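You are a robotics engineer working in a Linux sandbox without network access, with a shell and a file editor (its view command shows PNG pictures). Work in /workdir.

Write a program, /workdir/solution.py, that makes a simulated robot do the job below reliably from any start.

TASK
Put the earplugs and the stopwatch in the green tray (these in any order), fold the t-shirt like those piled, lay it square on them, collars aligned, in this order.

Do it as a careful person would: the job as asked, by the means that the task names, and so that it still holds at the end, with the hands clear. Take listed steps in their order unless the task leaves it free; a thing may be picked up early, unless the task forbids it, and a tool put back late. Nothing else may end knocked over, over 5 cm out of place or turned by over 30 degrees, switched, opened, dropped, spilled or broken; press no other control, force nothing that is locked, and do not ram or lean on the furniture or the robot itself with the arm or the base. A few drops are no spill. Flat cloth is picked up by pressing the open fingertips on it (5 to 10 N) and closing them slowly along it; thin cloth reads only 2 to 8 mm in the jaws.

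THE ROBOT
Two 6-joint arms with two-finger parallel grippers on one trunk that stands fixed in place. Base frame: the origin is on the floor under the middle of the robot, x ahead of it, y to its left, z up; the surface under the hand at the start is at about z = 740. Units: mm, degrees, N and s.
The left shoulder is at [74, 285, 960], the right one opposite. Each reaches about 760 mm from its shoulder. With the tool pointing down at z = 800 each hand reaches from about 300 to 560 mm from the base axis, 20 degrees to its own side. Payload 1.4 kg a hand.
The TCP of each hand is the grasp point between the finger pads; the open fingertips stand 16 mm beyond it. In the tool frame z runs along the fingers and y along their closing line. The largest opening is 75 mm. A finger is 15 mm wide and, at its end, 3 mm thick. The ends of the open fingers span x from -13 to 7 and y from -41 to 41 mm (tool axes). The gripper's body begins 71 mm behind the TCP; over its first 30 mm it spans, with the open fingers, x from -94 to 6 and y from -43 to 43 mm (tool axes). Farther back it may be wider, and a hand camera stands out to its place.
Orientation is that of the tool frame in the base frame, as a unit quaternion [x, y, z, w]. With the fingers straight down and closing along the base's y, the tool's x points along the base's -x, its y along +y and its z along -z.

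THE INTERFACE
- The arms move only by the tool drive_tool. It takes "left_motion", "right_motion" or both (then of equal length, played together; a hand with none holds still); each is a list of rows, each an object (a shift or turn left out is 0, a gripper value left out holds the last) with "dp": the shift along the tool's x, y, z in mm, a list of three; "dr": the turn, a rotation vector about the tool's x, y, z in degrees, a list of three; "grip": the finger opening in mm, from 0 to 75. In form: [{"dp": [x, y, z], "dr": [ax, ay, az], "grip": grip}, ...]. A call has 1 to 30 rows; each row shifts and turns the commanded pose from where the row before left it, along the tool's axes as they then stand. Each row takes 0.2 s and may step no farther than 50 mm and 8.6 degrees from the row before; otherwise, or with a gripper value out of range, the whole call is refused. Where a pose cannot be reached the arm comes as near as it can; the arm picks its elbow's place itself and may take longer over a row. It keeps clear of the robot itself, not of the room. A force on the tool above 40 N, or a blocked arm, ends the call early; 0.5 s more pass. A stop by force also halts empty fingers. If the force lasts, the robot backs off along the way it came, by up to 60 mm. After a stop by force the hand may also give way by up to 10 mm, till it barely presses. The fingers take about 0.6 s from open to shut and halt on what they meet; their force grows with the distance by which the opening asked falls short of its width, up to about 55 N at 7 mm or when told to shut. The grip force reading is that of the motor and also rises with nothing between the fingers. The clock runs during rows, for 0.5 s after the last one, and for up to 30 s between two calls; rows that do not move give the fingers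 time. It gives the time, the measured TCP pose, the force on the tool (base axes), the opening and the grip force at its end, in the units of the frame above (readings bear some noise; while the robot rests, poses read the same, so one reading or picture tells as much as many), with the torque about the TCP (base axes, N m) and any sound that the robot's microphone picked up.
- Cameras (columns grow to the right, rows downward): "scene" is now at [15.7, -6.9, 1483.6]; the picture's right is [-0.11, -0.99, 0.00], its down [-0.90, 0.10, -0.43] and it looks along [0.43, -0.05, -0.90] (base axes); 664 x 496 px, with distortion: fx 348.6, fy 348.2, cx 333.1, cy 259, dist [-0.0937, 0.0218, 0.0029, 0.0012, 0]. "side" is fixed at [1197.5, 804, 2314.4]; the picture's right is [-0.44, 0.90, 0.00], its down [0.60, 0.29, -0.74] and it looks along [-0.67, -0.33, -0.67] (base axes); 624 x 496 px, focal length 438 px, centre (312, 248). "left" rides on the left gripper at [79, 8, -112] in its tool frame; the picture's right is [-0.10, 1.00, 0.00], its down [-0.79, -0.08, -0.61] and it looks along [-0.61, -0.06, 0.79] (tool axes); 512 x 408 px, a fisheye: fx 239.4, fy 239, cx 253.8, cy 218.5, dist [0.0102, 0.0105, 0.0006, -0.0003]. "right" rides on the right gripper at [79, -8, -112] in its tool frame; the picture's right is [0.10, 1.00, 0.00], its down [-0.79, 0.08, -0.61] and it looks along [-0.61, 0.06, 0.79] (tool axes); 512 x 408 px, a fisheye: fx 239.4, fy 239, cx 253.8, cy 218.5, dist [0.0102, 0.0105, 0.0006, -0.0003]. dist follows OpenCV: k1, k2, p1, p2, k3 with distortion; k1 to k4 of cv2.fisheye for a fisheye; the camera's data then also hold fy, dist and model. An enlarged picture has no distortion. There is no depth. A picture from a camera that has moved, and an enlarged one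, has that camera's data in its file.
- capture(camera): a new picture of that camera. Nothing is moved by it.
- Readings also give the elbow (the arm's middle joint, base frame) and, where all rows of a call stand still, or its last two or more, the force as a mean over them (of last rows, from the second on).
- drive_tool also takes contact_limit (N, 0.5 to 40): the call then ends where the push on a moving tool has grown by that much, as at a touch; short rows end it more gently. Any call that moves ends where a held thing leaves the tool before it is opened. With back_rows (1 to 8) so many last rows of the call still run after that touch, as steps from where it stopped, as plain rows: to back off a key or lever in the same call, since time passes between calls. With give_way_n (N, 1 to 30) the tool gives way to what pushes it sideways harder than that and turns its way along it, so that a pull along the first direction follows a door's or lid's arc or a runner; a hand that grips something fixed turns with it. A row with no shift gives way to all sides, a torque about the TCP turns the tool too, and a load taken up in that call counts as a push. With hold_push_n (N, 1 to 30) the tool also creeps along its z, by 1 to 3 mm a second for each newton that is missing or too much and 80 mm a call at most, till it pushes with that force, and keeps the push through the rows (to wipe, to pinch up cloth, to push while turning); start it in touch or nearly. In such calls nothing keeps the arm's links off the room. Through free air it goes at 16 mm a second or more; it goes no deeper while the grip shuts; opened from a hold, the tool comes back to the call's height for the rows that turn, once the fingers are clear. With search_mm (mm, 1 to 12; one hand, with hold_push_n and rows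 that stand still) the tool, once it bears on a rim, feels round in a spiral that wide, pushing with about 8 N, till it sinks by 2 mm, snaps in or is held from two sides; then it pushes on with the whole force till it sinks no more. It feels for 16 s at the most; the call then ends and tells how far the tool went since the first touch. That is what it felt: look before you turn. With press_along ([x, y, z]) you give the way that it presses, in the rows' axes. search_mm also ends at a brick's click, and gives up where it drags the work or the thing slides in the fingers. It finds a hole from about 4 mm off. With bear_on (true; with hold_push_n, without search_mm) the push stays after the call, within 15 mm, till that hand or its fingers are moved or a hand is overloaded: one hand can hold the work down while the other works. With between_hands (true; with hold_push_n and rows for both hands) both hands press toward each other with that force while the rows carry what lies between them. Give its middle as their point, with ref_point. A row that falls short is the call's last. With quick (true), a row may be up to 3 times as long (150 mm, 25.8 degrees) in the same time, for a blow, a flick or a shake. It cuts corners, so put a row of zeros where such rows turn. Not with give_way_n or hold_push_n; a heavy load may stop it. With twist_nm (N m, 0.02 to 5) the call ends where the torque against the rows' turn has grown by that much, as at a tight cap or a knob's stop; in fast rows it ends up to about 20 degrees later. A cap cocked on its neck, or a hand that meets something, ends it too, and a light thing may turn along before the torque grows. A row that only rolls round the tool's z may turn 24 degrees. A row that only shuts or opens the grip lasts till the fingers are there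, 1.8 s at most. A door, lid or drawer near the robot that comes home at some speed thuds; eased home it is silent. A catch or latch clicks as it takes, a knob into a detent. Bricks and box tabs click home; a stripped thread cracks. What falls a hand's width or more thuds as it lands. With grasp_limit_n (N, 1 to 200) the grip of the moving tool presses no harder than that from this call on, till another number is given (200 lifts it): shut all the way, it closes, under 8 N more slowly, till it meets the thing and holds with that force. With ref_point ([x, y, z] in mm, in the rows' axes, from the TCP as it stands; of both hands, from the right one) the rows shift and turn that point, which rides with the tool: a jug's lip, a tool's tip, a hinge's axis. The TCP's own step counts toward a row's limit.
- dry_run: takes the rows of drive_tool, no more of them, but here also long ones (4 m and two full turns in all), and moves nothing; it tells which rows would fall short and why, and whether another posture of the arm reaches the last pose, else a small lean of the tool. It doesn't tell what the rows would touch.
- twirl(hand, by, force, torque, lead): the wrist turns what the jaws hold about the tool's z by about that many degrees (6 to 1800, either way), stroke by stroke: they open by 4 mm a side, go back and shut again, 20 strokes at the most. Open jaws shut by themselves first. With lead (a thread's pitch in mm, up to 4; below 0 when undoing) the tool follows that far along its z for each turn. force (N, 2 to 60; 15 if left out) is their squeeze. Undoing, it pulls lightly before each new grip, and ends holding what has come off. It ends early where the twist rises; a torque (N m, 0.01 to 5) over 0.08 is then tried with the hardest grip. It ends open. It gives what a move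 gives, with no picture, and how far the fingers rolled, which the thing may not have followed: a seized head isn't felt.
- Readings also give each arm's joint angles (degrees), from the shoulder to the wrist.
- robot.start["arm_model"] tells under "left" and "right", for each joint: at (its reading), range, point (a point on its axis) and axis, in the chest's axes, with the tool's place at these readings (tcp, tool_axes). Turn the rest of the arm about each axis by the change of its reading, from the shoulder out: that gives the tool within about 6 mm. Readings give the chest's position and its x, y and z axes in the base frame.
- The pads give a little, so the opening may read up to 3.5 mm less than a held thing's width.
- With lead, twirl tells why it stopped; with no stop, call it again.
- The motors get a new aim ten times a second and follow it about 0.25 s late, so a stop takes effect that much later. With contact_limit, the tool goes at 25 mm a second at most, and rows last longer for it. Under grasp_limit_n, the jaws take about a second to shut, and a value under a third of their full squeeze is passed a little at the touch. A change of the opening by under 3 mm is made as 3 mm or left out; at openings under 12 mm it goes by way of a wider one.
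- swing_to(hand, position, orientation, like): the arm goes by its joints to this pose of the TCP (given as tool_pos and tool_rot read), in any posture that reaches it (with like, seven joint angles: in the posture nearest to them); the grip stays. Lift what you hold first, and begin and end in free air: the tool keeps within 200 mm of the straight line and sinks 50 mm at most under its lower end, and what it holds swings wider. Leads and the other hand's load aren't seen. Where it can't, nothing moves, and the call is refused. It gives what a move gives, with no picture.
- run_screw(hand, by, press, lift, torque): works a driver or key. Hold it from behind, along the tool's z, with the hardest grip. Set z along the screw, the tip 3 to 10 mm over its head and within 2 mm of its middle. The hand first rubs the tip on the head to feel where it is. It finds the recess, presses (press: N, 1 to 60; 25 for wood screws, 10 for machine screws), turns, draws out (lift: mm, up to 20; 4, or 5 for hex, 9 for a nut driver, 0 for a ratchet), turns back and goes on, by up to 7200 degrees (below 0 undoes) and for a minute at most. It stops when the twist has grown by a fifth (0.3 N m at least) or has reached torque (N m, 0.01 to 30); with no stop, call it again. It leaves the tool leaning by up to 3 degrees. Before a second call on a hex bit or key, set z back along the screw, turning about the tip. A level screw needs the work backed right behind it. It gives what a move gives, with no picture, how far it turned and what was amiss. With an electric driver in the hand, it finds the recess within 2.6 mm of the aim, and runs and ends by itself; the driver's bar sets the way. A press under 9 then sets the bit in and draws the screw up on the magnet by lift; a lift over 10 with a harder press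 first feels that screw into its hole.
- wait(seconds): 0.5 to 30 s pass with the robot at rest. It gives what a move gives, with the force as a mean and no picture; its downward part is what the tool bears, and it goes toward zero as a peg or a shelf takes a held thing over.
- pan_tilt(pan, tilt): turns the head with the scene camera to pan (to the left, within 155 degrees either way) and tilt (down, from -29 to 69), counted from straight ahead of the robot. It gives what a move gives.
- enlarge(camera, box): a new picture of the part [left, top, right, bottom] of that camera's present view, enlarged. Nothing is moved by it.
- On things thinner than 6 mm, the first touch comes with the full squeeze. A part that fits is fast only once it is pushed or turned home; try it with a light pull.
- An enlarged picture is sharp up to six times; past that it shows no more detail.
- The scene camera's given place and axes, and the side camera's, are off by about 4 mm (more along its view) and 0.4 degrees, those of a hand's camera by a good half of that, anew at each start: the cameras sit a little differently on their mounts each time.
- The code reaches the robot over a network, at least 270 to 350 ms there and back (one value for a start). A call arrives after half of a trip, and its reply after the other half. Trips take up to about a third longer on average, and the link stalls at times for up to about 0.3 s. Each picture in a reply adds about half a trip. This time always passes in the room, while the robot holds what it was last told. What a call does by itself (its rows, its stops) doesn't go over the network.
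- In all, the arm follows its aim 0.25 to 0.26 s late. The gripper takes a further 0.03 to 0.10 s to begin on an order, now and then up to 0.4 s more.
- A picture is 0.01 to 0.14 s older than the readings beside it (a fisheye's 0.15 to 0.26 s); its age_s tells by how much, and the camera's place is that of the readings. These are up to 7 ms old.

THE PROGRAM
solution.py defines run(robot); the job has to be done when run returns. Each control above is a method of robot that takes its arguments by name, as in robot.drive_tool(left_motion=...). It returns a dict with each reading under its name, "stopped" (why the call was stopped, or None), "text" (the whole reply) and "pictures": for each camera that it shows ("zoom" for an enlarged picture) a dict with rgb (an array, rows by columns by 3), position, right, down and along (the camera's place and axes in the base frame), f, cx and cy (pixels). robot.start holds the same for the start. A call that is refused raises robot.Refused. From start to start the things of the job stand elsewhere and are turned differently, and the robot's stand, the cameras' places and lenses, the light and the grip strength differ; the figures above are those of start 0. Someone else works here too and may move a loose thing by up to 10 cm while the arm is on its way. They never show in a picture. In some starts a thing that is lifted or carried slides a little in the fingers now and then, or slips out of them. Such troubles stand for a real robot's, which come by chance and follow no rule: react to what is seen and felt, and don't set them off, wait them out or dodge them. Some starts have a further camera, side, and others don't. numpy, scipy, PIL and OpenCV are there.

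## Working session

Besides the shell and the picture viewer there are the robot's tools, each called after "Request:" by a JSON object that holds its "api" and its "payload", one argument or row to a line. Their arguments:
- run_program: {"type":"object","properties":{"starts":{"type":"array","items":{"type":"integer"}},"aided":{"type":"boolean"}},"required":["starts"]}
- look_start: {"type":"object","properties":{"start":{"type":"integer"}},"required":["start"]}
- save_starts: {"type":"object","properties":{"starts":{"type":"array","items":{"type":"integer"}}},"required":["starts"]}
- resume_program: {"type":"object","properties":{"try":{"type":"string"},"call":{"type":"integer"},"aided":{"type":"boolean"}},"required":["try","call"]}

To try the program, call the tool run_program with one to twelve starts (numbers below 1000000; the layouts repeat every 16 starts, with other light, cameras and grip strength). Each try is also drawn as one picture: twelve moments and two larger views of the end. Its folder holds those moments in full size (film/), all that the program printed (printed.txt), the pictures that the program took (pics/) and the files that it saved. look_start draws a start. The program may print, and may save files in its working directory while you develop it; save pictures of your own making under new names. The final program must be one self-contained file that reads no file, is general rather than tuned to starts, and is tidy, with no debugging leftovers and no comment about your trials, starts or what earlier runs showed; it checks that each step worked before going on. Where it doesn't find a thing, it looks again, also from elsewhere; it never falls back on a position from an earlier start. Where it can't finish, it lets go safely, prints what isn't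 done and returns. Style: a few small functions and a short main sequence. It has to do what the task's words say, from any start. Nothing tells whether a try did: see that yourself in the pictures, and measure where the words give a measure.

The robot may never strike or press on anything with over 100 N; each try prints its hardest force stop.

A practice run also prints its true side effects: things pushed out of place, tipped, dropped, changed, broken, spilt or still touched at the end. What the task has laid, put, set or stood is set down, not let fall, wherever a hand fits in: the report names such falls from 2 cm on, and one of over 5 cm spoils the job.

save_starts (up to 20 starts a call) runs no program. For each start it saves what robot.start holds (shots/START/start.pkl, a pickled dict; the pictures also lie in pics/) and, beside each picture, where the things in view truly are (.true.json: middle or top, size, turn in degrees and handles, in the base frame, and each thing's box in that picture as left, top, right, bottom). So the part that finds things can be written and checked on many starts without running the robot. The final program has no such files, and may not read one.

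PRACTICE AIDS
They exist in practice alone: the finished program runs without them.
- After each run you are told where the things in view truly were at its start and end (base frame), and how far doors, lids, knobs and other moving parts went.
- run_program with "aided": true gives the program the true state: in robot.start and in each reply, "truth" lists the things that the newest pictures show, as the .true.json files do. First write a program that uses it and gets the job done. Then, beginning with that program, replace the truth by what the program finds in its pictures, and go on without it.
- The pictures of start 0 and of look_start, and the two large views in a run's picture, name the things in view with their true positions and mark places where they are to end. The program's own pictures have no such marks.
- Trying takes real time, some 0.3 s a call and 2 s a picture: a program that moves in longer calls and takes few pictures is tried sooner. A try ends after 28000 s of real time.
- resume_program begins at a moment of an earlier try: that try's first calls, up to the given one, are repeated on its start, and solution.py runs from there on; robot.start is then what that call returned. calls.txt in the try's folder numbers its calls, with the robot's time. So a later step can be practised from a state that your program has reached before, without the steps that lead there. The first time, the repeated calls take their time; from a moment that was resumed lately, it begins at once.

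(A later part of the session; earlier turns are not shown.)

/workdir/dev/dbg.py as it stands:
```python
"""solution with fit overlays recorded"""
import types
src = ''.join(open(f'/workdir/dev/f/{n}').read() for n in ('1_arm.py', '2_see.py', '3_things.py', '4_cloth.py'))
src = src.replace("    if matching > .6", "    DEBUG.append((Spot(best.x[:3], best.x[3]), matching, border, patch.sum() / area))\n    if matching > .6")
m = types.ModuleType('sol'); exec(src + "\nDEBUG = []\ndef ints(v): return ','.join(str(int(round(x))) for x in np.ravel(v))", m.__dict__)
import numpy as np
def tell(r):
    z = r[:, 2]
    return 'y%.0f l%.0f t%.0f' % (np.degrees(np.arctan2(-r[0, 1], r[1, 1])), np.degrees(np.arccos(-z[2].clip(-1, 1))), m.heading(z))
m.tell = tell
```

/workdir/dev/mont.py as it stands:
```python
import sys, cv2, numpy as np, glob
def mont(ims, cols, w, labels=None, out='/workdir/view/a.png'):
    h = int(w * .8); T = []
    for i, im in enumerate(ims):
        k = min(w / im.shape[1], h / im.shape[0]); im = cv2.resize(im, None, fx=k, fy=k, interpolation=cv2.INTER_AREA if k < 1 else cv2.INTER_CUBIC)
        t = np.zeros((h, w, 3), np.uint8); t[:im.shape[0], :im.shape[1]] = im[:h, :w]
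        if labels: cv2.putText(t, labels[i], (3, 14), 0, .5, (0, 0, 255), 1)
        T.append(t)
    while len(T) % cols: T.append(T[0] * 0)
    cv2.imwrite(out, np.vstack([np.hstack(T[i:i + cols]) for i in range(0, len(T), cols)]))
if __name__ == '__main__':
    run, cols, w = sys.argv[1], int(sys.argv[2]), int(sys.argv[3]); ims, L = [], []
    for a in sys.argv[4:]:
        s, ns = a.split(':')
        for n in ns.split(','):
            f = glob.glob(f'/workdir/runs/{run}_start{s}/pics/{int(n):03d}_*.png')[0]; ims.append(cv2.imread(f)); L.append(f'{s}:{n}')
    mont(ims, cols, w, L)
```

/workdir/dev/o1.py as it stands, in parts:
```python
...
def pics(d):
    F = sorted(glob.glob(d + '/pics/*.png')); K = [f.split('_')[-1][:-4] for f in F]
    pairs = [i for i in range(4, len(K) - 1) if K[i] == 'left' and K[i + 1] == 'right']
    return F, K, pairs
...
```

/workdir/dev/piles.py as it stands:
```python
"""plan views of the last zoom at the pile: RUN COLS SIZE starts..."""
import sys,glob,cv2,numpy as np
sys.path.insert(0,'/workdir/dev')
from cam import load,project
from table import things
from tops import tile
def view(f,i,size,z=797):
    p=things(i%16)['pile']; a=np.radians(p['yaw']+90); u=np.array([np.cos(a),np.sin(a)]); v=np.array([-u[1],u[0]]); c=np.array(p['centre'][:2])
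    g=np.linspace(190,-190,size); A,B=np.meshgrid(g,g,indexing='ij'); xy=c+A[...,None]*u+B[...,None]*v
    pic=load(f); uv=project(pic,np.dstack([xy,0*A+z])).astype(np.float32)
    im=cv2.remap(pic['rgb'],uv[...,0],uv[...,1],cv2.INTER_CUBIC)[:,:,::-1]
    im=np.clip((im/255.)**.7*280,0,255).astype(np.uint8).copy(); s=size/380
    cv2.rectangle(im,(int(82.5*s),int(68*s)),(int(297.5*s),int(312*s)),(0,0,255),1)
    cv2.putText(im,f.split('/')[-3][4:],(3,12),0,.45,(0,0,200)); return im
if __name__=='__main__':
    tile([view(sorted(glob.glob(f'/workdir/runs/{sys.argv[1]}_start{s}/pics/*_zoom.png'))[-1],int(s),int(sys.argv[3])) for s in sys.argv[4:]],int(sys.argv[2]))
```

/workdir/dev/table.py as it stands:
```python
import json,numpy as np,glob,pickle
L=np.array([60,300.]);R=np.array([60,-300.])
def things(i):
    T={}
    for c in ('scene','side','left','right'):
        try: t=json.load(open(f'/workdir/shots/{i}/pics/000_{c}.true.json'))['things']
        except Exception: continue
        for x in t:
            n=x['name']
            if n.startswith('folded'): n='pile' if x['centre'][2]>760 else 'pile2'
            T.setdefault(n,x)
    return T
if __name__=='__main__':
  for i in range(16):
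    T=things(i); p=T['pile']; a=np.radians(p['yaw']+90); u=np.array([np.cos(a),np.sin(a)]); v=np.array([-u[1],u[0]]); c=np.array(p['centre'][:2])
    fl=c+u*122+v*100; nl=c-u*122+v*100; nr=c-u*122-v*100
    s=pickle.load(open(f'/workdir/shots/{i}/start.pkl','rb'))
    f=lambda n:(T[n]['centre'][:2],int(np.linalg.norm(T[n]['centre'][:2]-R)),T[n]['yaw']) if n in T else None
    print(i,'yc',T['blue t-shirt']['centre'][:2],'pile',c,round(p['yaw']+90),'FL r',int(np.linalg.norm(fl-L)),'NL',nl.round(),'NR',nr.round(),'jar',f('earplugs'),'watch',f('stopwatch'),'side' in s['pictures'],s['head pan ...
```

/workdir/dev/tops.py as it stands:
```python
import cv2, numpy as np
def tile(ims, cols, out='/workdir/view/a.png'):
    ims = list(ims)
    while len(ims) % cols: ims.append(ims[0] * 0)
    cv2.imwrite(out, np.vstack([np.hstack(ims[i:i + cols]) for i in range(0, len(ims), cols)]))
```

Request:
{"api": "run_program", "payload": {
  "starts": [145,146,147,148,150,151,152,153,154,155,156,157]
}}

```text
start 145: the program ran to its end; ended at 367 s after 177 calls; force stops 0; side effects: none; picture: runs/043_start145/film.png
truly, at the start (base frame, mm): earplugs middle [564.0, -327.0, 762.0], turned 26.0 degrees; odds tray top [505.0, 470.0, 744.0], turned 0.0 degrees; stopwatch middle [549.0, -232.0, 750.0], turned 89.0 degrees; blue t-shirt middle [444.0, 80.0, 742.0], its own corners (two of the hem, then the upper outer ends) [[191.0, -111.0, 742.0], [178.0, 253.0, 742.0], [561.0, 359.0, 743.0], [580.0, -190.0, 743.0]], the middle of its top edge [668.0, 88.0, 742.0], 100% lying open; folded blue t-shirt middle [321.0, -303.0, 771.0], turned -97.0 degrees; folded blue t-shirt middle [329.0, -318.0, 750.0], turned -99.0 degrees; plug-on coil middle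 [162.0, -860.0, 753.0], turned -90.0 degrees; green tray middle [505.0, 470.0, 757.0], turned 0.0 degrees
truly, at the end (base frame, mm): earplugs middle [465.0, 471.0, 766.0], turned 145.0 degrees; odds tray top [505.0, 470.0, 744.0], turned 0.0 degrees; stopwatch middle [544.0, 475.0, 754.0], turned 90.0 degrees; blue t-shirt middle [320.0, -306.0, 795.0], its own corners (two of the hem, then the upper outer ends) [[441.0, -273.0, 786.0], [412.0, -407.0, 792.0], [368.0, -272.0, 805.0], [326.0, -298.0, 787.0]], the middle of its top edge [436.0, -316.0, 789.0], 27% lying open; green tray middle [505.0, 470.0, 757.0], turned 0.0 degrees; plug-on coil middle [162.0, -860.0, 753.0], turned -90.0 degrees; plug-on coil middle [162.0, -915.0, 753.0], turned -82.0 degrees; folded blue t-shirt middle [321.0, -302.0, 771.0], turned -96.0 degrees; folded blue t-shirt middle [330.0, -317.0, 750.0], turned -99.0 degrees; plug-on coil middle [162.0, -973.0, 753.0], turned -96.0 degrees

start 146: the program ran to its end; ended at 350 s after 165 calls; force stops 0; side effects: none; picture: runs/043_start146/film.png
truly, at the start (base frame, mm): earplugs middle [679.0, -493.0, 762.0], turned -138.0 degrees; odds tray top [505.0, 320.0, 744.0], turned 0.0 degrees; stopwatch middle [545.0, -482.0, 750.0], turned -63.0 degrees; blue t-shirt middle [444.0, -70.0, 742.0], its own corners (two of the hem, then the upper outer ends) [[191.0, -261.0, 742.0], [178.0, 103.0, 742.0], [561.0, 209.0, 743.0], [580.0, -340.0, 743.0]], the middle of its top edge [668.0, -62.0, 742.0], 100% lying open; folded blue t-shirt middle [316.0, -426.0, 771.0], turned -98.0 degrees; folded blue t-shirt middle [325.0, -442.0, 750.0], turned -101.0 degrees
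truly, at the end (base frame, mm): earplugs middle [468.0, 317.0, 766.0], turned -25.0 degrees; odds tray top [505.0, 320.0, 744.0], turned 0.0 degrees; stopwatch middle [538.0, 321.0, 754.0], turned 87.0 degrees; blue t-shirt middle [310.0, -418.0, 795.0], its own corners (two of the hem, then the upper outer ends) [[416.0, -355.0, 786.0], [406.0, -513.0, 789.0], [343.0, -393.0, 799.0], [325.0, -402.0, 787.0]], the middle of its top edge [428.0, -443.0, 785.0], 28% lying open; folded blue t-shirt middle [317.0, -426.0, 771.0], turned -98.0 degrees; folded blue t-shirt middle [325.0, -441.0, 750.0], turned -101.0 degrees; green tray middle [505.0, 320.0, 757.0], turned 0.0 degrees

start 147: the program ran to its end; ended at 354 s after 166 calls; force stops 0; side effects: none; picture: runs/043_start147/film.png
truly, at the start (base frame, mm): earplugs middle [624.0, -451.0, 762.0], turned -145.0 degrees; odds tray top [505.0, 470.0, 744.0], turned 0.0 degrees; stopwatch middle [536.0, -267.0, 750.0], turned 127.0 degrees; blue t-shirt middle [444.0, 80.0, 742.0], its own corners (two of the hem, then the upper outer ends) [[191.0, -111.0, 742.0], [178.0, 253.0, 742.0], [561.0, 359.0, 743.0], [580.0, -190.0, 743.0]], the middle of its top edge [668.0, 88.0, 742.0], 100% lying open; folded blue t-shirt middle [308.0, -247.0, 771.0], turned -92.0 degrees; folded blue t-shirt middle [317.0, -258.0, 750.0], turned -95.0 degrees
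truly, at the end (base frame, mm): earplugs middle [457.0, 466.0, 766.0], turned -63.0 degrees; odds tray top [505.0, 470.0, 744.0], turned 0.0 degrees; stopwatch middle [538.0, 471.0, 754.0], turned 88.0 degrees; blue t-shirt middle [306.0, -252.0, 795.0], its own corners (two of the hem, then the upper outer ends) [[409.0, -192.0, 788.0], [381.0, -338.0, 788.0], [365.0, -227.0, 798.0], [330.0, -236.0, 786.0]], the middle of its top edge [426.0, -259.0, 782.0], 28% lying open; plug-on coil middle [162.0, -860.0, 753.0], turned -90.0 degrees; green tray middle [505.0, 470.0, 757.0], turned 0.0 degrees; plug-on coil middle [162.0, -915.0, 753.0], turned -82.0 degrees; plug-on coil middle [162.0, -973.0, 753.0], turned -96.0 degrees; folded blue t-shirt middle [308.0, -247.0, 771.0], turned -92.0 degrees; folded blue t-shirt middle [317.0, -257.0, 750.0], turned -94.0 degrees

start 148: the program ran to its end; ended at 353 s after 166 calls; force stops 0; side effects: none; picture: runs/043_start148/film.png
truly, at the start (base frame, mm): earplugs middle [573.0, -492.0, 762.0], turned 88.0 degrees; odds tray top [505.0, 370.0, 744.0], turned 0.0 degrees; stopwatch middle [549.0, -407.0, 750.0], turned 6.0 degrees; blue t-shirt middle [444.0, -20.0, 742.0], its own corners (two of the hem, then the upper outer ends) [[191.0, -211.0, 742.0], [178.0, 153.0, 742.0], [561.0, 259.0, 743.0], [580.0, -290.0, 743.0]], the middle of its top edge [668.0, -12.0, 742.0], 100% lying open; folded blue t-shirt middle [306.0, -377.0, 771.0], turned -85.0 degrees; folded blue t-shirt middle [320.0, -381.0, 750.0], turned -87.0 degrees; plug-on coil middle [162.0, -960.0, 753.0], turned -90.0 degrees; green tray middle [505.0, 370.0, 757.0], turned 0.0 degrees
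truly, at the end (base frame, mm): earplugs middle [462.0, 369.0, 766.0], turned -160.0 degrees; odds tray top [505.0, 370.0, 744.0], turned 0.0 degrees; stopwatch middle [540.0, 367.0, 754.0], turned 90.0 degrees; blue t-shirt middle [305.0, -388.0, 795.0], its own corners (two of the hem, then the upper outer ends) [[403.0, -294.0, 788.0], [395.0, -480.0, 785.0], [350.0, -350.0, 793.0], [329.0, -390.0, 786.0]], the middle of its top edge [424.0, -385.0, 787.0], 28% lying open; folded blue t-shirt middle [306.0, -377.0, 771.0], turned -85.0 degrees; folded blue t-shirt middle [320.0, -381.0, 750.0], turned -87.0 degrees; green tray middle [505.0, 370.0, 757.0], turned 0.0 degrees; plug-on coil middle [162.0, -960.0, 753.0], turned -90.0 degrees; plug-on coil middle [162.0, -1015.0, 753.0], turned -82.0 degrees

start 150: the program ran to its end; ended at 360 s after 166 calls; force stops 0; side effects: none; picture: runs/043_start150/film.png
truly, at the start (base frame, mm): earplugs middle [702.0, -249.0, 762.0], turned -159.0 degrees; odds tray top [505.0, 470.0, 744.0], turned 0.0 degrees; stopwatch middle [543.0, -313.0, 750.0], turned -127.0 degrees; blue t-shirt middle [444.0, 80.0, 742.0], its own corners (two of the hem, then the upper outer ends) [[191.0, -111.0, 742.0], [178.0, 253.0, 742.0], [561.0, 359.0, 743.0], [580.0, -190.0, 743.0]], the middle of its top edge [668.0, 88.0, 742.0], 100% lying open; folded blue t-shirt middle [312.0, -266.0, 771.0], turned -88.0 degrees; folded blue t-shirt middle [322.0, -273.0, 750.0], turned -90.0 degrees; plug-on coil middle [162.0, -860.0, 753.0], turned -90.0 degrees
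truly, at the end (base frame, mm): earplugs middle [464.0, 473.0, 766.0], turned -94.0 degrees; odds tray top [505.0, 470.0, 744.0], turned 0.0 degrees; stopwatch middle [540.0, 474.0, 754.0], turned -92.0 degrees; blue t-shirt middle [311.0, -279.0, 795.0], its own corners (two of the hem, then the upper outer ends) [[400.0, -185.0, 788.0], [408.0, -359.0, 788.0], [351.0, -226.0, 802.0], [291.0, -267.0, 796.0]], the middle of its top edge [428.0, -267.0, 784.0], 27% lying open; plug-on coil middle [162.0, -860.0, 753.0], turned -90.0 degrees; green tray middle [505.0, 470.0, 757.0], turned 0.0 degrees; plug-on coil middle [162.0, -915.0, 753.0], turned -82.0 degrees; plug-on coil middle [162.0, -973.0, 753.0], turned -96.0 degrees; folded blue t-shirt middle [312.0, -266.0, 771.0], turned -88.0 degrees; folded blue t-shirt middle [322.0, -272.0, 750.0], turned -90.0 degrees

start 151: the program ran to its end; ended at 408 s after 187 calls; force stops 0; side effects: none; picture: runs/043_start151/film.png
truly, at the start (base frame, mm): earplugs middle [561.0, -399.0, 762.0], turned 136.0 degrees; odds tray top [505.0, 370.0, 744.0], turned 0.0 degrees; stopwatch middle [697.0, -322.0, 750.0], turned 90.0 degrees; blue t-shirt middle [444.0, -20.0, 742.0], its own corners (two of the hem, then the upper outer ends) [[191.0, -211.0, 742.0], [178.0, 153.0, 742.0], [561.0, 259.0, 743.0], [580.0, -290.0, 743.0]], the middle of its top edge [668.0, -12.0, 742.0], 100% lying open; folded blue t-shirt middle [303.0, -379.0, 771.0], turned -80.0 degrees; folded blue t-shirt middle [316.0, -377.0, 750.0], turned -82.0 degrees
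truly, at the end (base frame, mm): earplugs middle [465.0, 374.0, 766.0], turned -125.0 degrees; odds tray top [505.0, 370.0, 744.0], turned 0.0 degrees; stopwatch middle [534.0, 375.0, 754.0], turned -90.0 degrees; blue t-shirt middle [296.0, -365.0, 795.0], its own corners (two of the hem, then the upper outer ends) [[374.0, -272.0, 787.0], [403.0, -440.0, 787.0], [330.0, -335.0, 793.0], [351.0, -359.0, 786.0]], the middle of its top edge [414.0, -348.0, 785.0], 28% lying open; folded blue t-shirt middle [303.0, -378.0, 771.0], turned -80.0 degrees; folded blue t-shirt middle [317.0, -377.0, 750.0], turned -82.0 degrees; green tray middle [505.0, 370.0, 757.0], turned 0.0 degrees; plug-on coil middle [162.0, -960.0, 753.0], turned -90.0 degrees

start 152: the program ran to its end; ended at 423 s after 201 calls; force stops 0; side effects: none; picture: runs/043_start152/film.png
truly, at the start (base frame, mm): earplugs middle [699.0, -217.0, 762.0], turned 91.0 degrees; odds tray top [505.0, 470.0, 744.0], turned 0.0 degrees; stopwatch middle [505.0, -251.0, 750.0], turned -76.0 degrees; blue t-shirt middle [444.0, 80.0, 742.0], its own corners (two of the hem, then the upper outer ends) [[191.0, -111.0, 742.0], [178.0, 253.0, 742.0], [561.0, 359.0, 743.0], [580.0, -190.0, 743.0]], the middle of its top edge [668.0, 88.0, 742.0], 100% lying open; folded blue t-shirt middle [291.0, -253.0, 771.0], turned -85.0 degrees; folded blue t-shirt middle [305.0, -256.0, 750.0], turned -87.0 degrees; green tray middle [505.0, 470.0, 757.0], turned 0.0 degrees
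truly, at the end (base frame, mm): earplugs middle [467.0, 475.0, 766.0], turned 152.0 degrees; odds tray top [505.0, 470.0, 744.0], turned 0.0 degrees; stopwatch middle [536.0, 471.0, 754.0], turned -91.0 degrees; blue t-shirt middle [288.0, -259.0, 796.0], its own corners (two of the hem, then the upper outer ends) [[402.0, -210.0, 787.0], [396.0, -331.0, 790.0], [310.0, -222.0, 797.0], [295.0, -246.0, 790.0]], the middle of its top edge [398.0, -244.0, 790.0], 26% lying open; plug-on coil middle [162.0, -860.0, 753.0], turned -90.0 degrees; green tray middle [505.0, 470.0, 757.0], turned 0.0 degrees; plug-on coil middle [162.0, -915.0, 753.0], turned -82.0 degrees; folded blue t-shirt middle [292.0, -254.0, 771.0], turned -85.0 degrees; folded blue t-shirt middle [306.0, -257.0, 750.0], turned -87.0 degrees; plug-on coil middle [162.0, -973.0, 753.0], turned -96.0 degrees

start 153: the program ran to its end; ended at 352 s after 166 calls; force stops 0; side effects: none; picture: runs/043_start153/film.png
truly, at the start (base frame, mm): earplugs middle [708.0, -242.0, 762.0], turned -101.0 degrees; odds tray top [505.0, 470.0, 744.0], turned 0.0 degrees; stopwatch middle [533.0, -452.0, 750.0], turned 119.0 degrees; blue t-shirt middle [444.0, 80.0, 742.0], its own corners (two of the hem, then the upper outer ends) [[191.0, -111.0, 742.0], [178.0, 253.0, 742.0], [561.0, 359.0, 743.0], [580.0, -190.0, 743.0]], the middle of its top edge [668.0, 88.0, 742.0], 100% lying open; folded blue t-shirt middle [307.0, -261.0, 771.0], turned -84.0 degrees; folded blue t-shirt middle [321.0, -264.0, 750.0], turned -87.0 degrees
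truly, at the end (base frame, mm): earplugs middle [468.0, 471.0, 766.0], turned -33.0 degrees; odds tray top [505.0, 470.0, 744.0], turned 0.0 degrees; stopwatch middle [532.0, 468.0, 754.0], turned 89.0 degrees; blue t-shirt middle [290.0, -254.0, 797.0], its own corners (two of the hem, then the upper outer ends) [[377.0, -186.0, 787.0], [409.0, -308.0, 788.0], [304.0, -246.0, 786.0], [246.0, -218.0, 799.0]], the middle of its top edge [411.0, -255.0, 789.0], 27% lying open; plug-on coil middle [162.0, -860.0, 753.0], turned -90.0 degrees; green tray middle [505.0, 470.0, 757.0], turned 0.0 degrees; plug-on coil middle [162.0, -915.0, 753.0], turned -82.0 degrees; folded blue t-shirt middle [307.0, -261.0, 771.0], turned -84.0 degrees; folded blue t-shirt middle [321.0, -264.0, 750.0], turned -87.0 degrees; plug-on coil middle [162.0, -973.0, 753.0], turned -96.0 degrees

start 154: the program ran to its end; ended at 344 s after 166 calls; force stops 0; side effects: none; picture: runs/043_start154/film.png
truly, at the start (base frame, mm): earplugs middle [759.0, -222.0, 762.0], turned 80.0 degrees; odds tray top [505.0, 470.0, 744.0], turned 0.0 degrees; stopwatch middle [518.0, -434.0, 750.0], turned -42.0 degrees; blue t-shirt middle [444.0, 80.0, 742.0], its own corners (two of the hem, then the upper outer ends) [[191.0, -111.0, 742.0], [178.0, 253.0, 742.0], [561.0, 359.0, 743.0], [580.0, -190.0, 743.0]], the middle of its top edge [668.0, 88.0, 742.0], 100% lying open; folded blue t-shirt middle [302.0, -283.0, 771.0], turned -91.0 degrees; folded blue t-shirt middle [311.0, -292.0, 750.0], turned -93.0 degrees; plug-on coil middle [162.0, -860.0, 753.0], turned -90.0 degrees
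truly, at the end (base frame, mm): earplugs middle [463.0, 471.0, 766.0], turned 140.0 degrees; odds tray top [505.0, 470.0, 744.0], turned 0.0 degrees; stopwatch middle [539.0, 472.0, 754.0], turned -92.0 degrees; blue t-shirt middle [302.0, -289.0, 795.0], its own corners (two of the hem, then the upper outer ends) [[409.0, -206.0, 788.0], [395.0, -370.0, 788.0], [342.0, -259.0, 801.0], [334.0, -284.0, 787.0]], the middle of its top edge [414.0, -286.0, 783.0], 27% lying open; plug-on coil middle [162.0, -860.0, 753.0], turned -90.0 degrees; green tray middle [505.0, 470.0, 757.0], turned 0.0 degrees; plug-on coil middle [162.0, -915.0, 753.0], turned -82.0 degrees; folded blue t-shirt middle [302.0, -282.0, 771.0], turned -90.0 degrees; folded blue t-shirt middle [311.0, -291.0, 750.0], turned -93.0 degrees; plug-on coil middle [162.0, -973.0, 753.0], turned -96.0 degrees

start 155: the program ran to its end; ended at 369 s after 177 calls; force stops 0; side effects: none; picture: runs/043_start155/film.png
truly, at the start (base frame, mm): earplugs middle [555.0, -331.0, 762.0], turned -1.0 degrees; odds tray top [555.0, 470.0, 744.0], turned 0.0 degrees; stopwatch middle [561.0, -462.0, 750.0], turned 17.0 degrees; blue t-shirt middle [494.0, 80.0, 742.0], its own corners (two of the hem, then the upper outer ends) [[241.0, -111.0, 742.0], [228.0, 253.0, 742.0], [611.0, 359.0, 743.0], [630.0, -190.0, 743.0]], the middle of its top edge [718.0, 88.0, 742.0], 100% lying open; folded blue t-shirt middle [347.0, -315.0, 771.0], turned -96.0 degrees; folded blue t-shirt middle [356.0, -328.0, 750.0], turned -98.0 degrees; plug-on coil middle [212.0, -860.0, 753.0], turned -90.0 degrees; plug-on coil middle [212.0, -915.0, 753.0], turned -82.0 degrees
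truly, at the end (base frame, mm): earplugs middle [516.0, 471.0, 766.0], turned 1.0 degrees; odds tray top [555.0, 470.0, 744.0], turned 0.0 degrees; stopwatch middle [586.0, 473.0, 754.0], turned 88.0 degrees; blue t-shirt middle [350.0, -322.0, 795.0], its own corners (two of the hem, then the upper outer ends) [[458.0, -239.0, 788.0], [430.0, -417.0, 787.0], [395.0, -281.0, 797.0], [366.0, -312.0, 786.0]], the middle of its top edge [461.0, -325.0, 783.0], 26% lying open; plug-on coil middle [212.0, -860.0, 753.0], turned -90.0 degrees; plug-on coil middle [212.0, -915.0, 753.0], turned -82.0 degrees; green tray middle [555.0, 470.0, 757.0], turned 0.0 degrees; folded blue t-shirt middle [347.0, -314.0, 771.0], turned -95.0 degrees; folded blue t-shirt middle [356.0, -328.0, 750.0], turned -98.0 degrees; plug-on coil middle [212.0, -973.0, 753.0], turned -96.0 degrees; plug-on coil middle [212.0, -1028.0, 753.0], turned -86.0 degrees

start 156: the program ran to its end; ended at 347 s after 166 calls; force stops 0; side effects: none; picture: runs/043_start156/film.png
truly, at the start (base frame, mm): earplugs middle [708.0, -354.0, 762.0], turned -62.0 degrees; odds tray top [505.0, 370.0, 744.0], turned 0.0 degrees; stopwatch middle [534.0, -364.0, 750.0], turned -90.0 degrees; blue t-shirt middle [444.0, -20.0, 742.0], its own corners (two of the hem, then the upper outer ends) [[191.0, -211.0, 742.0], [178.0, 153.0, 742.0], [561.0, 259.0, 743.0], [580.0, -290.0, 743.0]], the middle of its top edge [668.0, -12.0, 742.0], 100% lying open; folded blue t-shirt middle [297.0, -413.0, 771.0], turned -94.0 degrees; folded blue t-shirt middle [306.0, -425.0, 750.0], turned -96.0 degrees; green tray middle [505.0, 370.0, 757.0], turned 0.0 degrees
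truly, at the end (base frame, mm): earplugs middle [460.0, 369.0, 766.0], turned 41.0 degrees; odds tray top [505.0, 370.0, 744.0], turned 0.0 degrees; stopwatch middle [531.0, 371.0, 754.0], turned 89.0 degrees; blue t-shirt middle [299.0, -414.0, 795.0], its own corners (two of the hem, then the upper outer ends) [[409.0, -334.0, 787.0], [383.0, -514.0, 789.0], [351.0, -390.0, 795.0], [335.0, -425.0, 786.0]], the middle of its top edge [415.0, -426.0, 784.0], 27% lying open; folded blue t-shirt middle [297.0, -412.0, 771.0], turned -93.0 degrees; folded blue t-shirt middle [306.0, -424.0, 750.0], turned -96.0 degrees; green tray middle [505.0, 370.0, 757.0], turned 0.0 degrees; plug-on coil middle [162.0, -960.0, 753.0], turned -90.0 degrees; plug-on coil middle [162.0, -1015.0, 753.0], turned -82.0 degrees

start 157: the program ran to its end; ended at 352 s after 165 calls; force stops 0; side effects: none; picture: runs/043_start157/film.png
truly, at the start (base frame, mm): earplugs middle [772.0, -371.0, 762.0], turned 26.0 degrees; odds tray top [505.0, 320.0, 744.0], turned 0.0 degrees; stopwatch middle [550.0, -468.0, 750.0], turned -4.0 degrees; blue t-shirt middle [444.0, -70.0, 742.0], its own corners (two of the hem, then the upper outer ends) [[191.0, -261.0, 742.0], [178.0, 103.0, 742.0], [561.0, 209.0, 743.0], [580.0, -340.0, 743.0]], the middle of its top edge [668.0, -62.0, 742.0], 100% lying open; folded blue t-shirt middle [327.0, -453.0, 771.0], turned -91.0 degrees; folded blue t-shirt middle [336.0, -462.0, 750.0], turned -94.0 degrees; green tray middle [505.0, 320.0, 757.0], turned 0.0 degrees
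truly, at the end (base frame, mm): earplugs middle [468.0, 324.0, 766.0], turned 131.0 degrees; odds tray top [505.0, 320.0, 744.0], turned 0.0 degrees; stopwatch middle [536.0, 324.0, 754.0], turned -90.0 degrees; blue t-shirt middle [322.0, -444.0, 795.0], its own corners (two of the hem, then the upper outer ends) [[417.0, -351.0, 788.0], [435.0, -515.0, 787.0], [352.0, -424.0, 793.0], [334.0, -452.0, 792.0]], the middle of its top edge [435.0, -459.0, 789.0], 27% lying open; folded blue t-shirt middle [328.0, -450.0, 771.0], turned -90.0 degrees; folded blue t-shirt middle [337.0, -459.0, 750.0], turned -93.0 degrees; green tray middle [505.0, 320.0, 757.0], turned 0.0 degrees; plug-on coil middle [162.0, -1010.0, 753.0], turned -90.0 degrees
```

```bash
cd /workdir/dev; python piles.py 043 4 380 145 146 147 148 150 151 152 153 154 155 156 157
```

```text
(no output)
```

View /workdir/view/a.png

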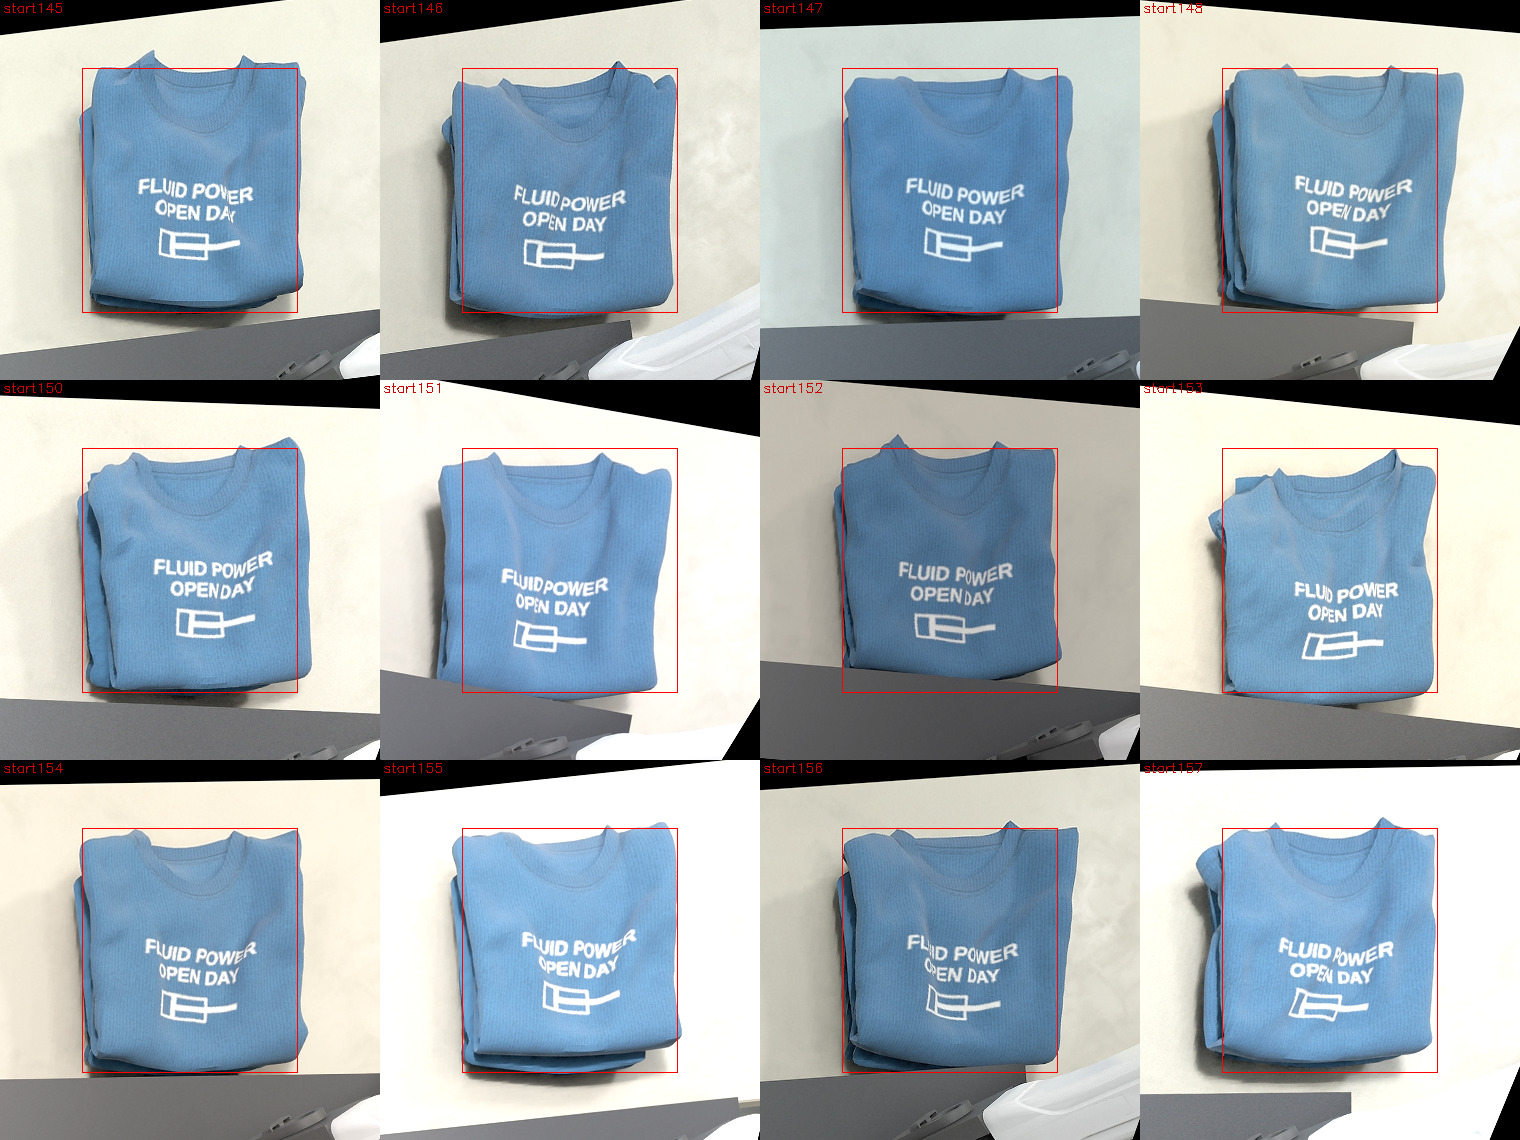

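```bash
cd /workdir/dev; python - <<'E'
import glob, cv2
from mont import mont
from o1 import pics
ims, L = [], []
for d in ('043_start153', '034_start121', '033_start89'):
    F, K, pairs = pics('/workdir/runs/' + d); c, k = pairs[-2], pairs[-1]
    for f in (F[c - 1], F[c + 3], F[c + 4], F[k - 3], F[-1]):
        im = cv2.imread(f)
        if f != F[-1]: h, w = im.shape[:2]; im = im[int(h * .17):int(h * .87), int(w * .15):int(w * .7)]
        ims.append(im); L.append(d[-8:] + ' ' + f[-12:-9])
mont(ims, 5, 380, L)
E
for s in 151 152 145 155; do ls ../runs/043_start$s/pics/*.png | xargs -n1 basename | sed 's/.png//; s/_zoom/z/; s/_left/L/; s/_right/R/' | tr '\n' ' '; echo; done
```

```text
000L 000R 000_scene 000_side 005_scene 006z 007z 008z 009z 010z 011z 013z 014z 015z 016z 017z 020R 023R 025R 043z 044z 045z 046z 047z 050L 052L 059L 068z 070z 071z 072z 073z 074z 075z 077z 078z 081R 083R 096z 097z 098z 099z 100z 101z 104R 107R 125z 126z 127z 128z 129z 131L 134L 140L 148z 149z 150z 151z 152z 154L 164z 166R 176z 178L 179R 186z 189z 194z 195z 197L 207z 208z 209z 211L 212R 225z 226z 
000L 000R 000_scene 000_side 004_scene 005z 006z 007z 008z 009z 010z 012z 013z 014z 015z 016z 019R 021R 035z 036z 037z 038z 039z 041z 044R 046R 065z 066z 067z 068z 070z 072L 075L 081L 090z 091z 092z 094z 095z 096z 097z 098z 099z 102R 104R 121z 122z 123z 124z 125z 127L 129L 136L 144z 145z 146z 147z 148z 150L 160z 162R 172z 174L 175R 184z 187L 188R 194z 198z 202z 203z 206L 216z 217z 218z 220L 221R 239z 240z 
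000L 000R 000_scene 000_side 004_scene 005z 006z 007z 008z 009z 010z 011z 013z 014z 015z 016z 019R 021R 040z 041z 042z 043z 044z 047L 050L 056L 065z 066z 068z 069z 070z 071z 072z 073z 075z 077R 080R 097z 098z 099z 100z 101z 104L 106L 112L 121z 122z 123z 124z 125z 127L 137z 139R 149z 152L 153R 162z 164L 165R 172z 176z 180z 181z 184L 194z 195z 196z 198L 199R 212z 213z 
000L 000R 000_scene 000_side 004_scene 005z 006z 007z 008z 009z 010z 011z 013z 014z 015z 016z 019R 021R 040z 041z 042z 043z 044z 047L 050L 056L 066z 067z 068z 069z 070z 071z 072z 074z 075z 077R 080R 098z 099z 100z 101z 102z 104L 107L 113L 121z 122z 123z 124z 125z 128L 129R 138z 140L 150z 152R 162z 164L 165R 172z 175z 180z 181z 183L 194z 195z 196z 198L 199R 212z 213z 
```

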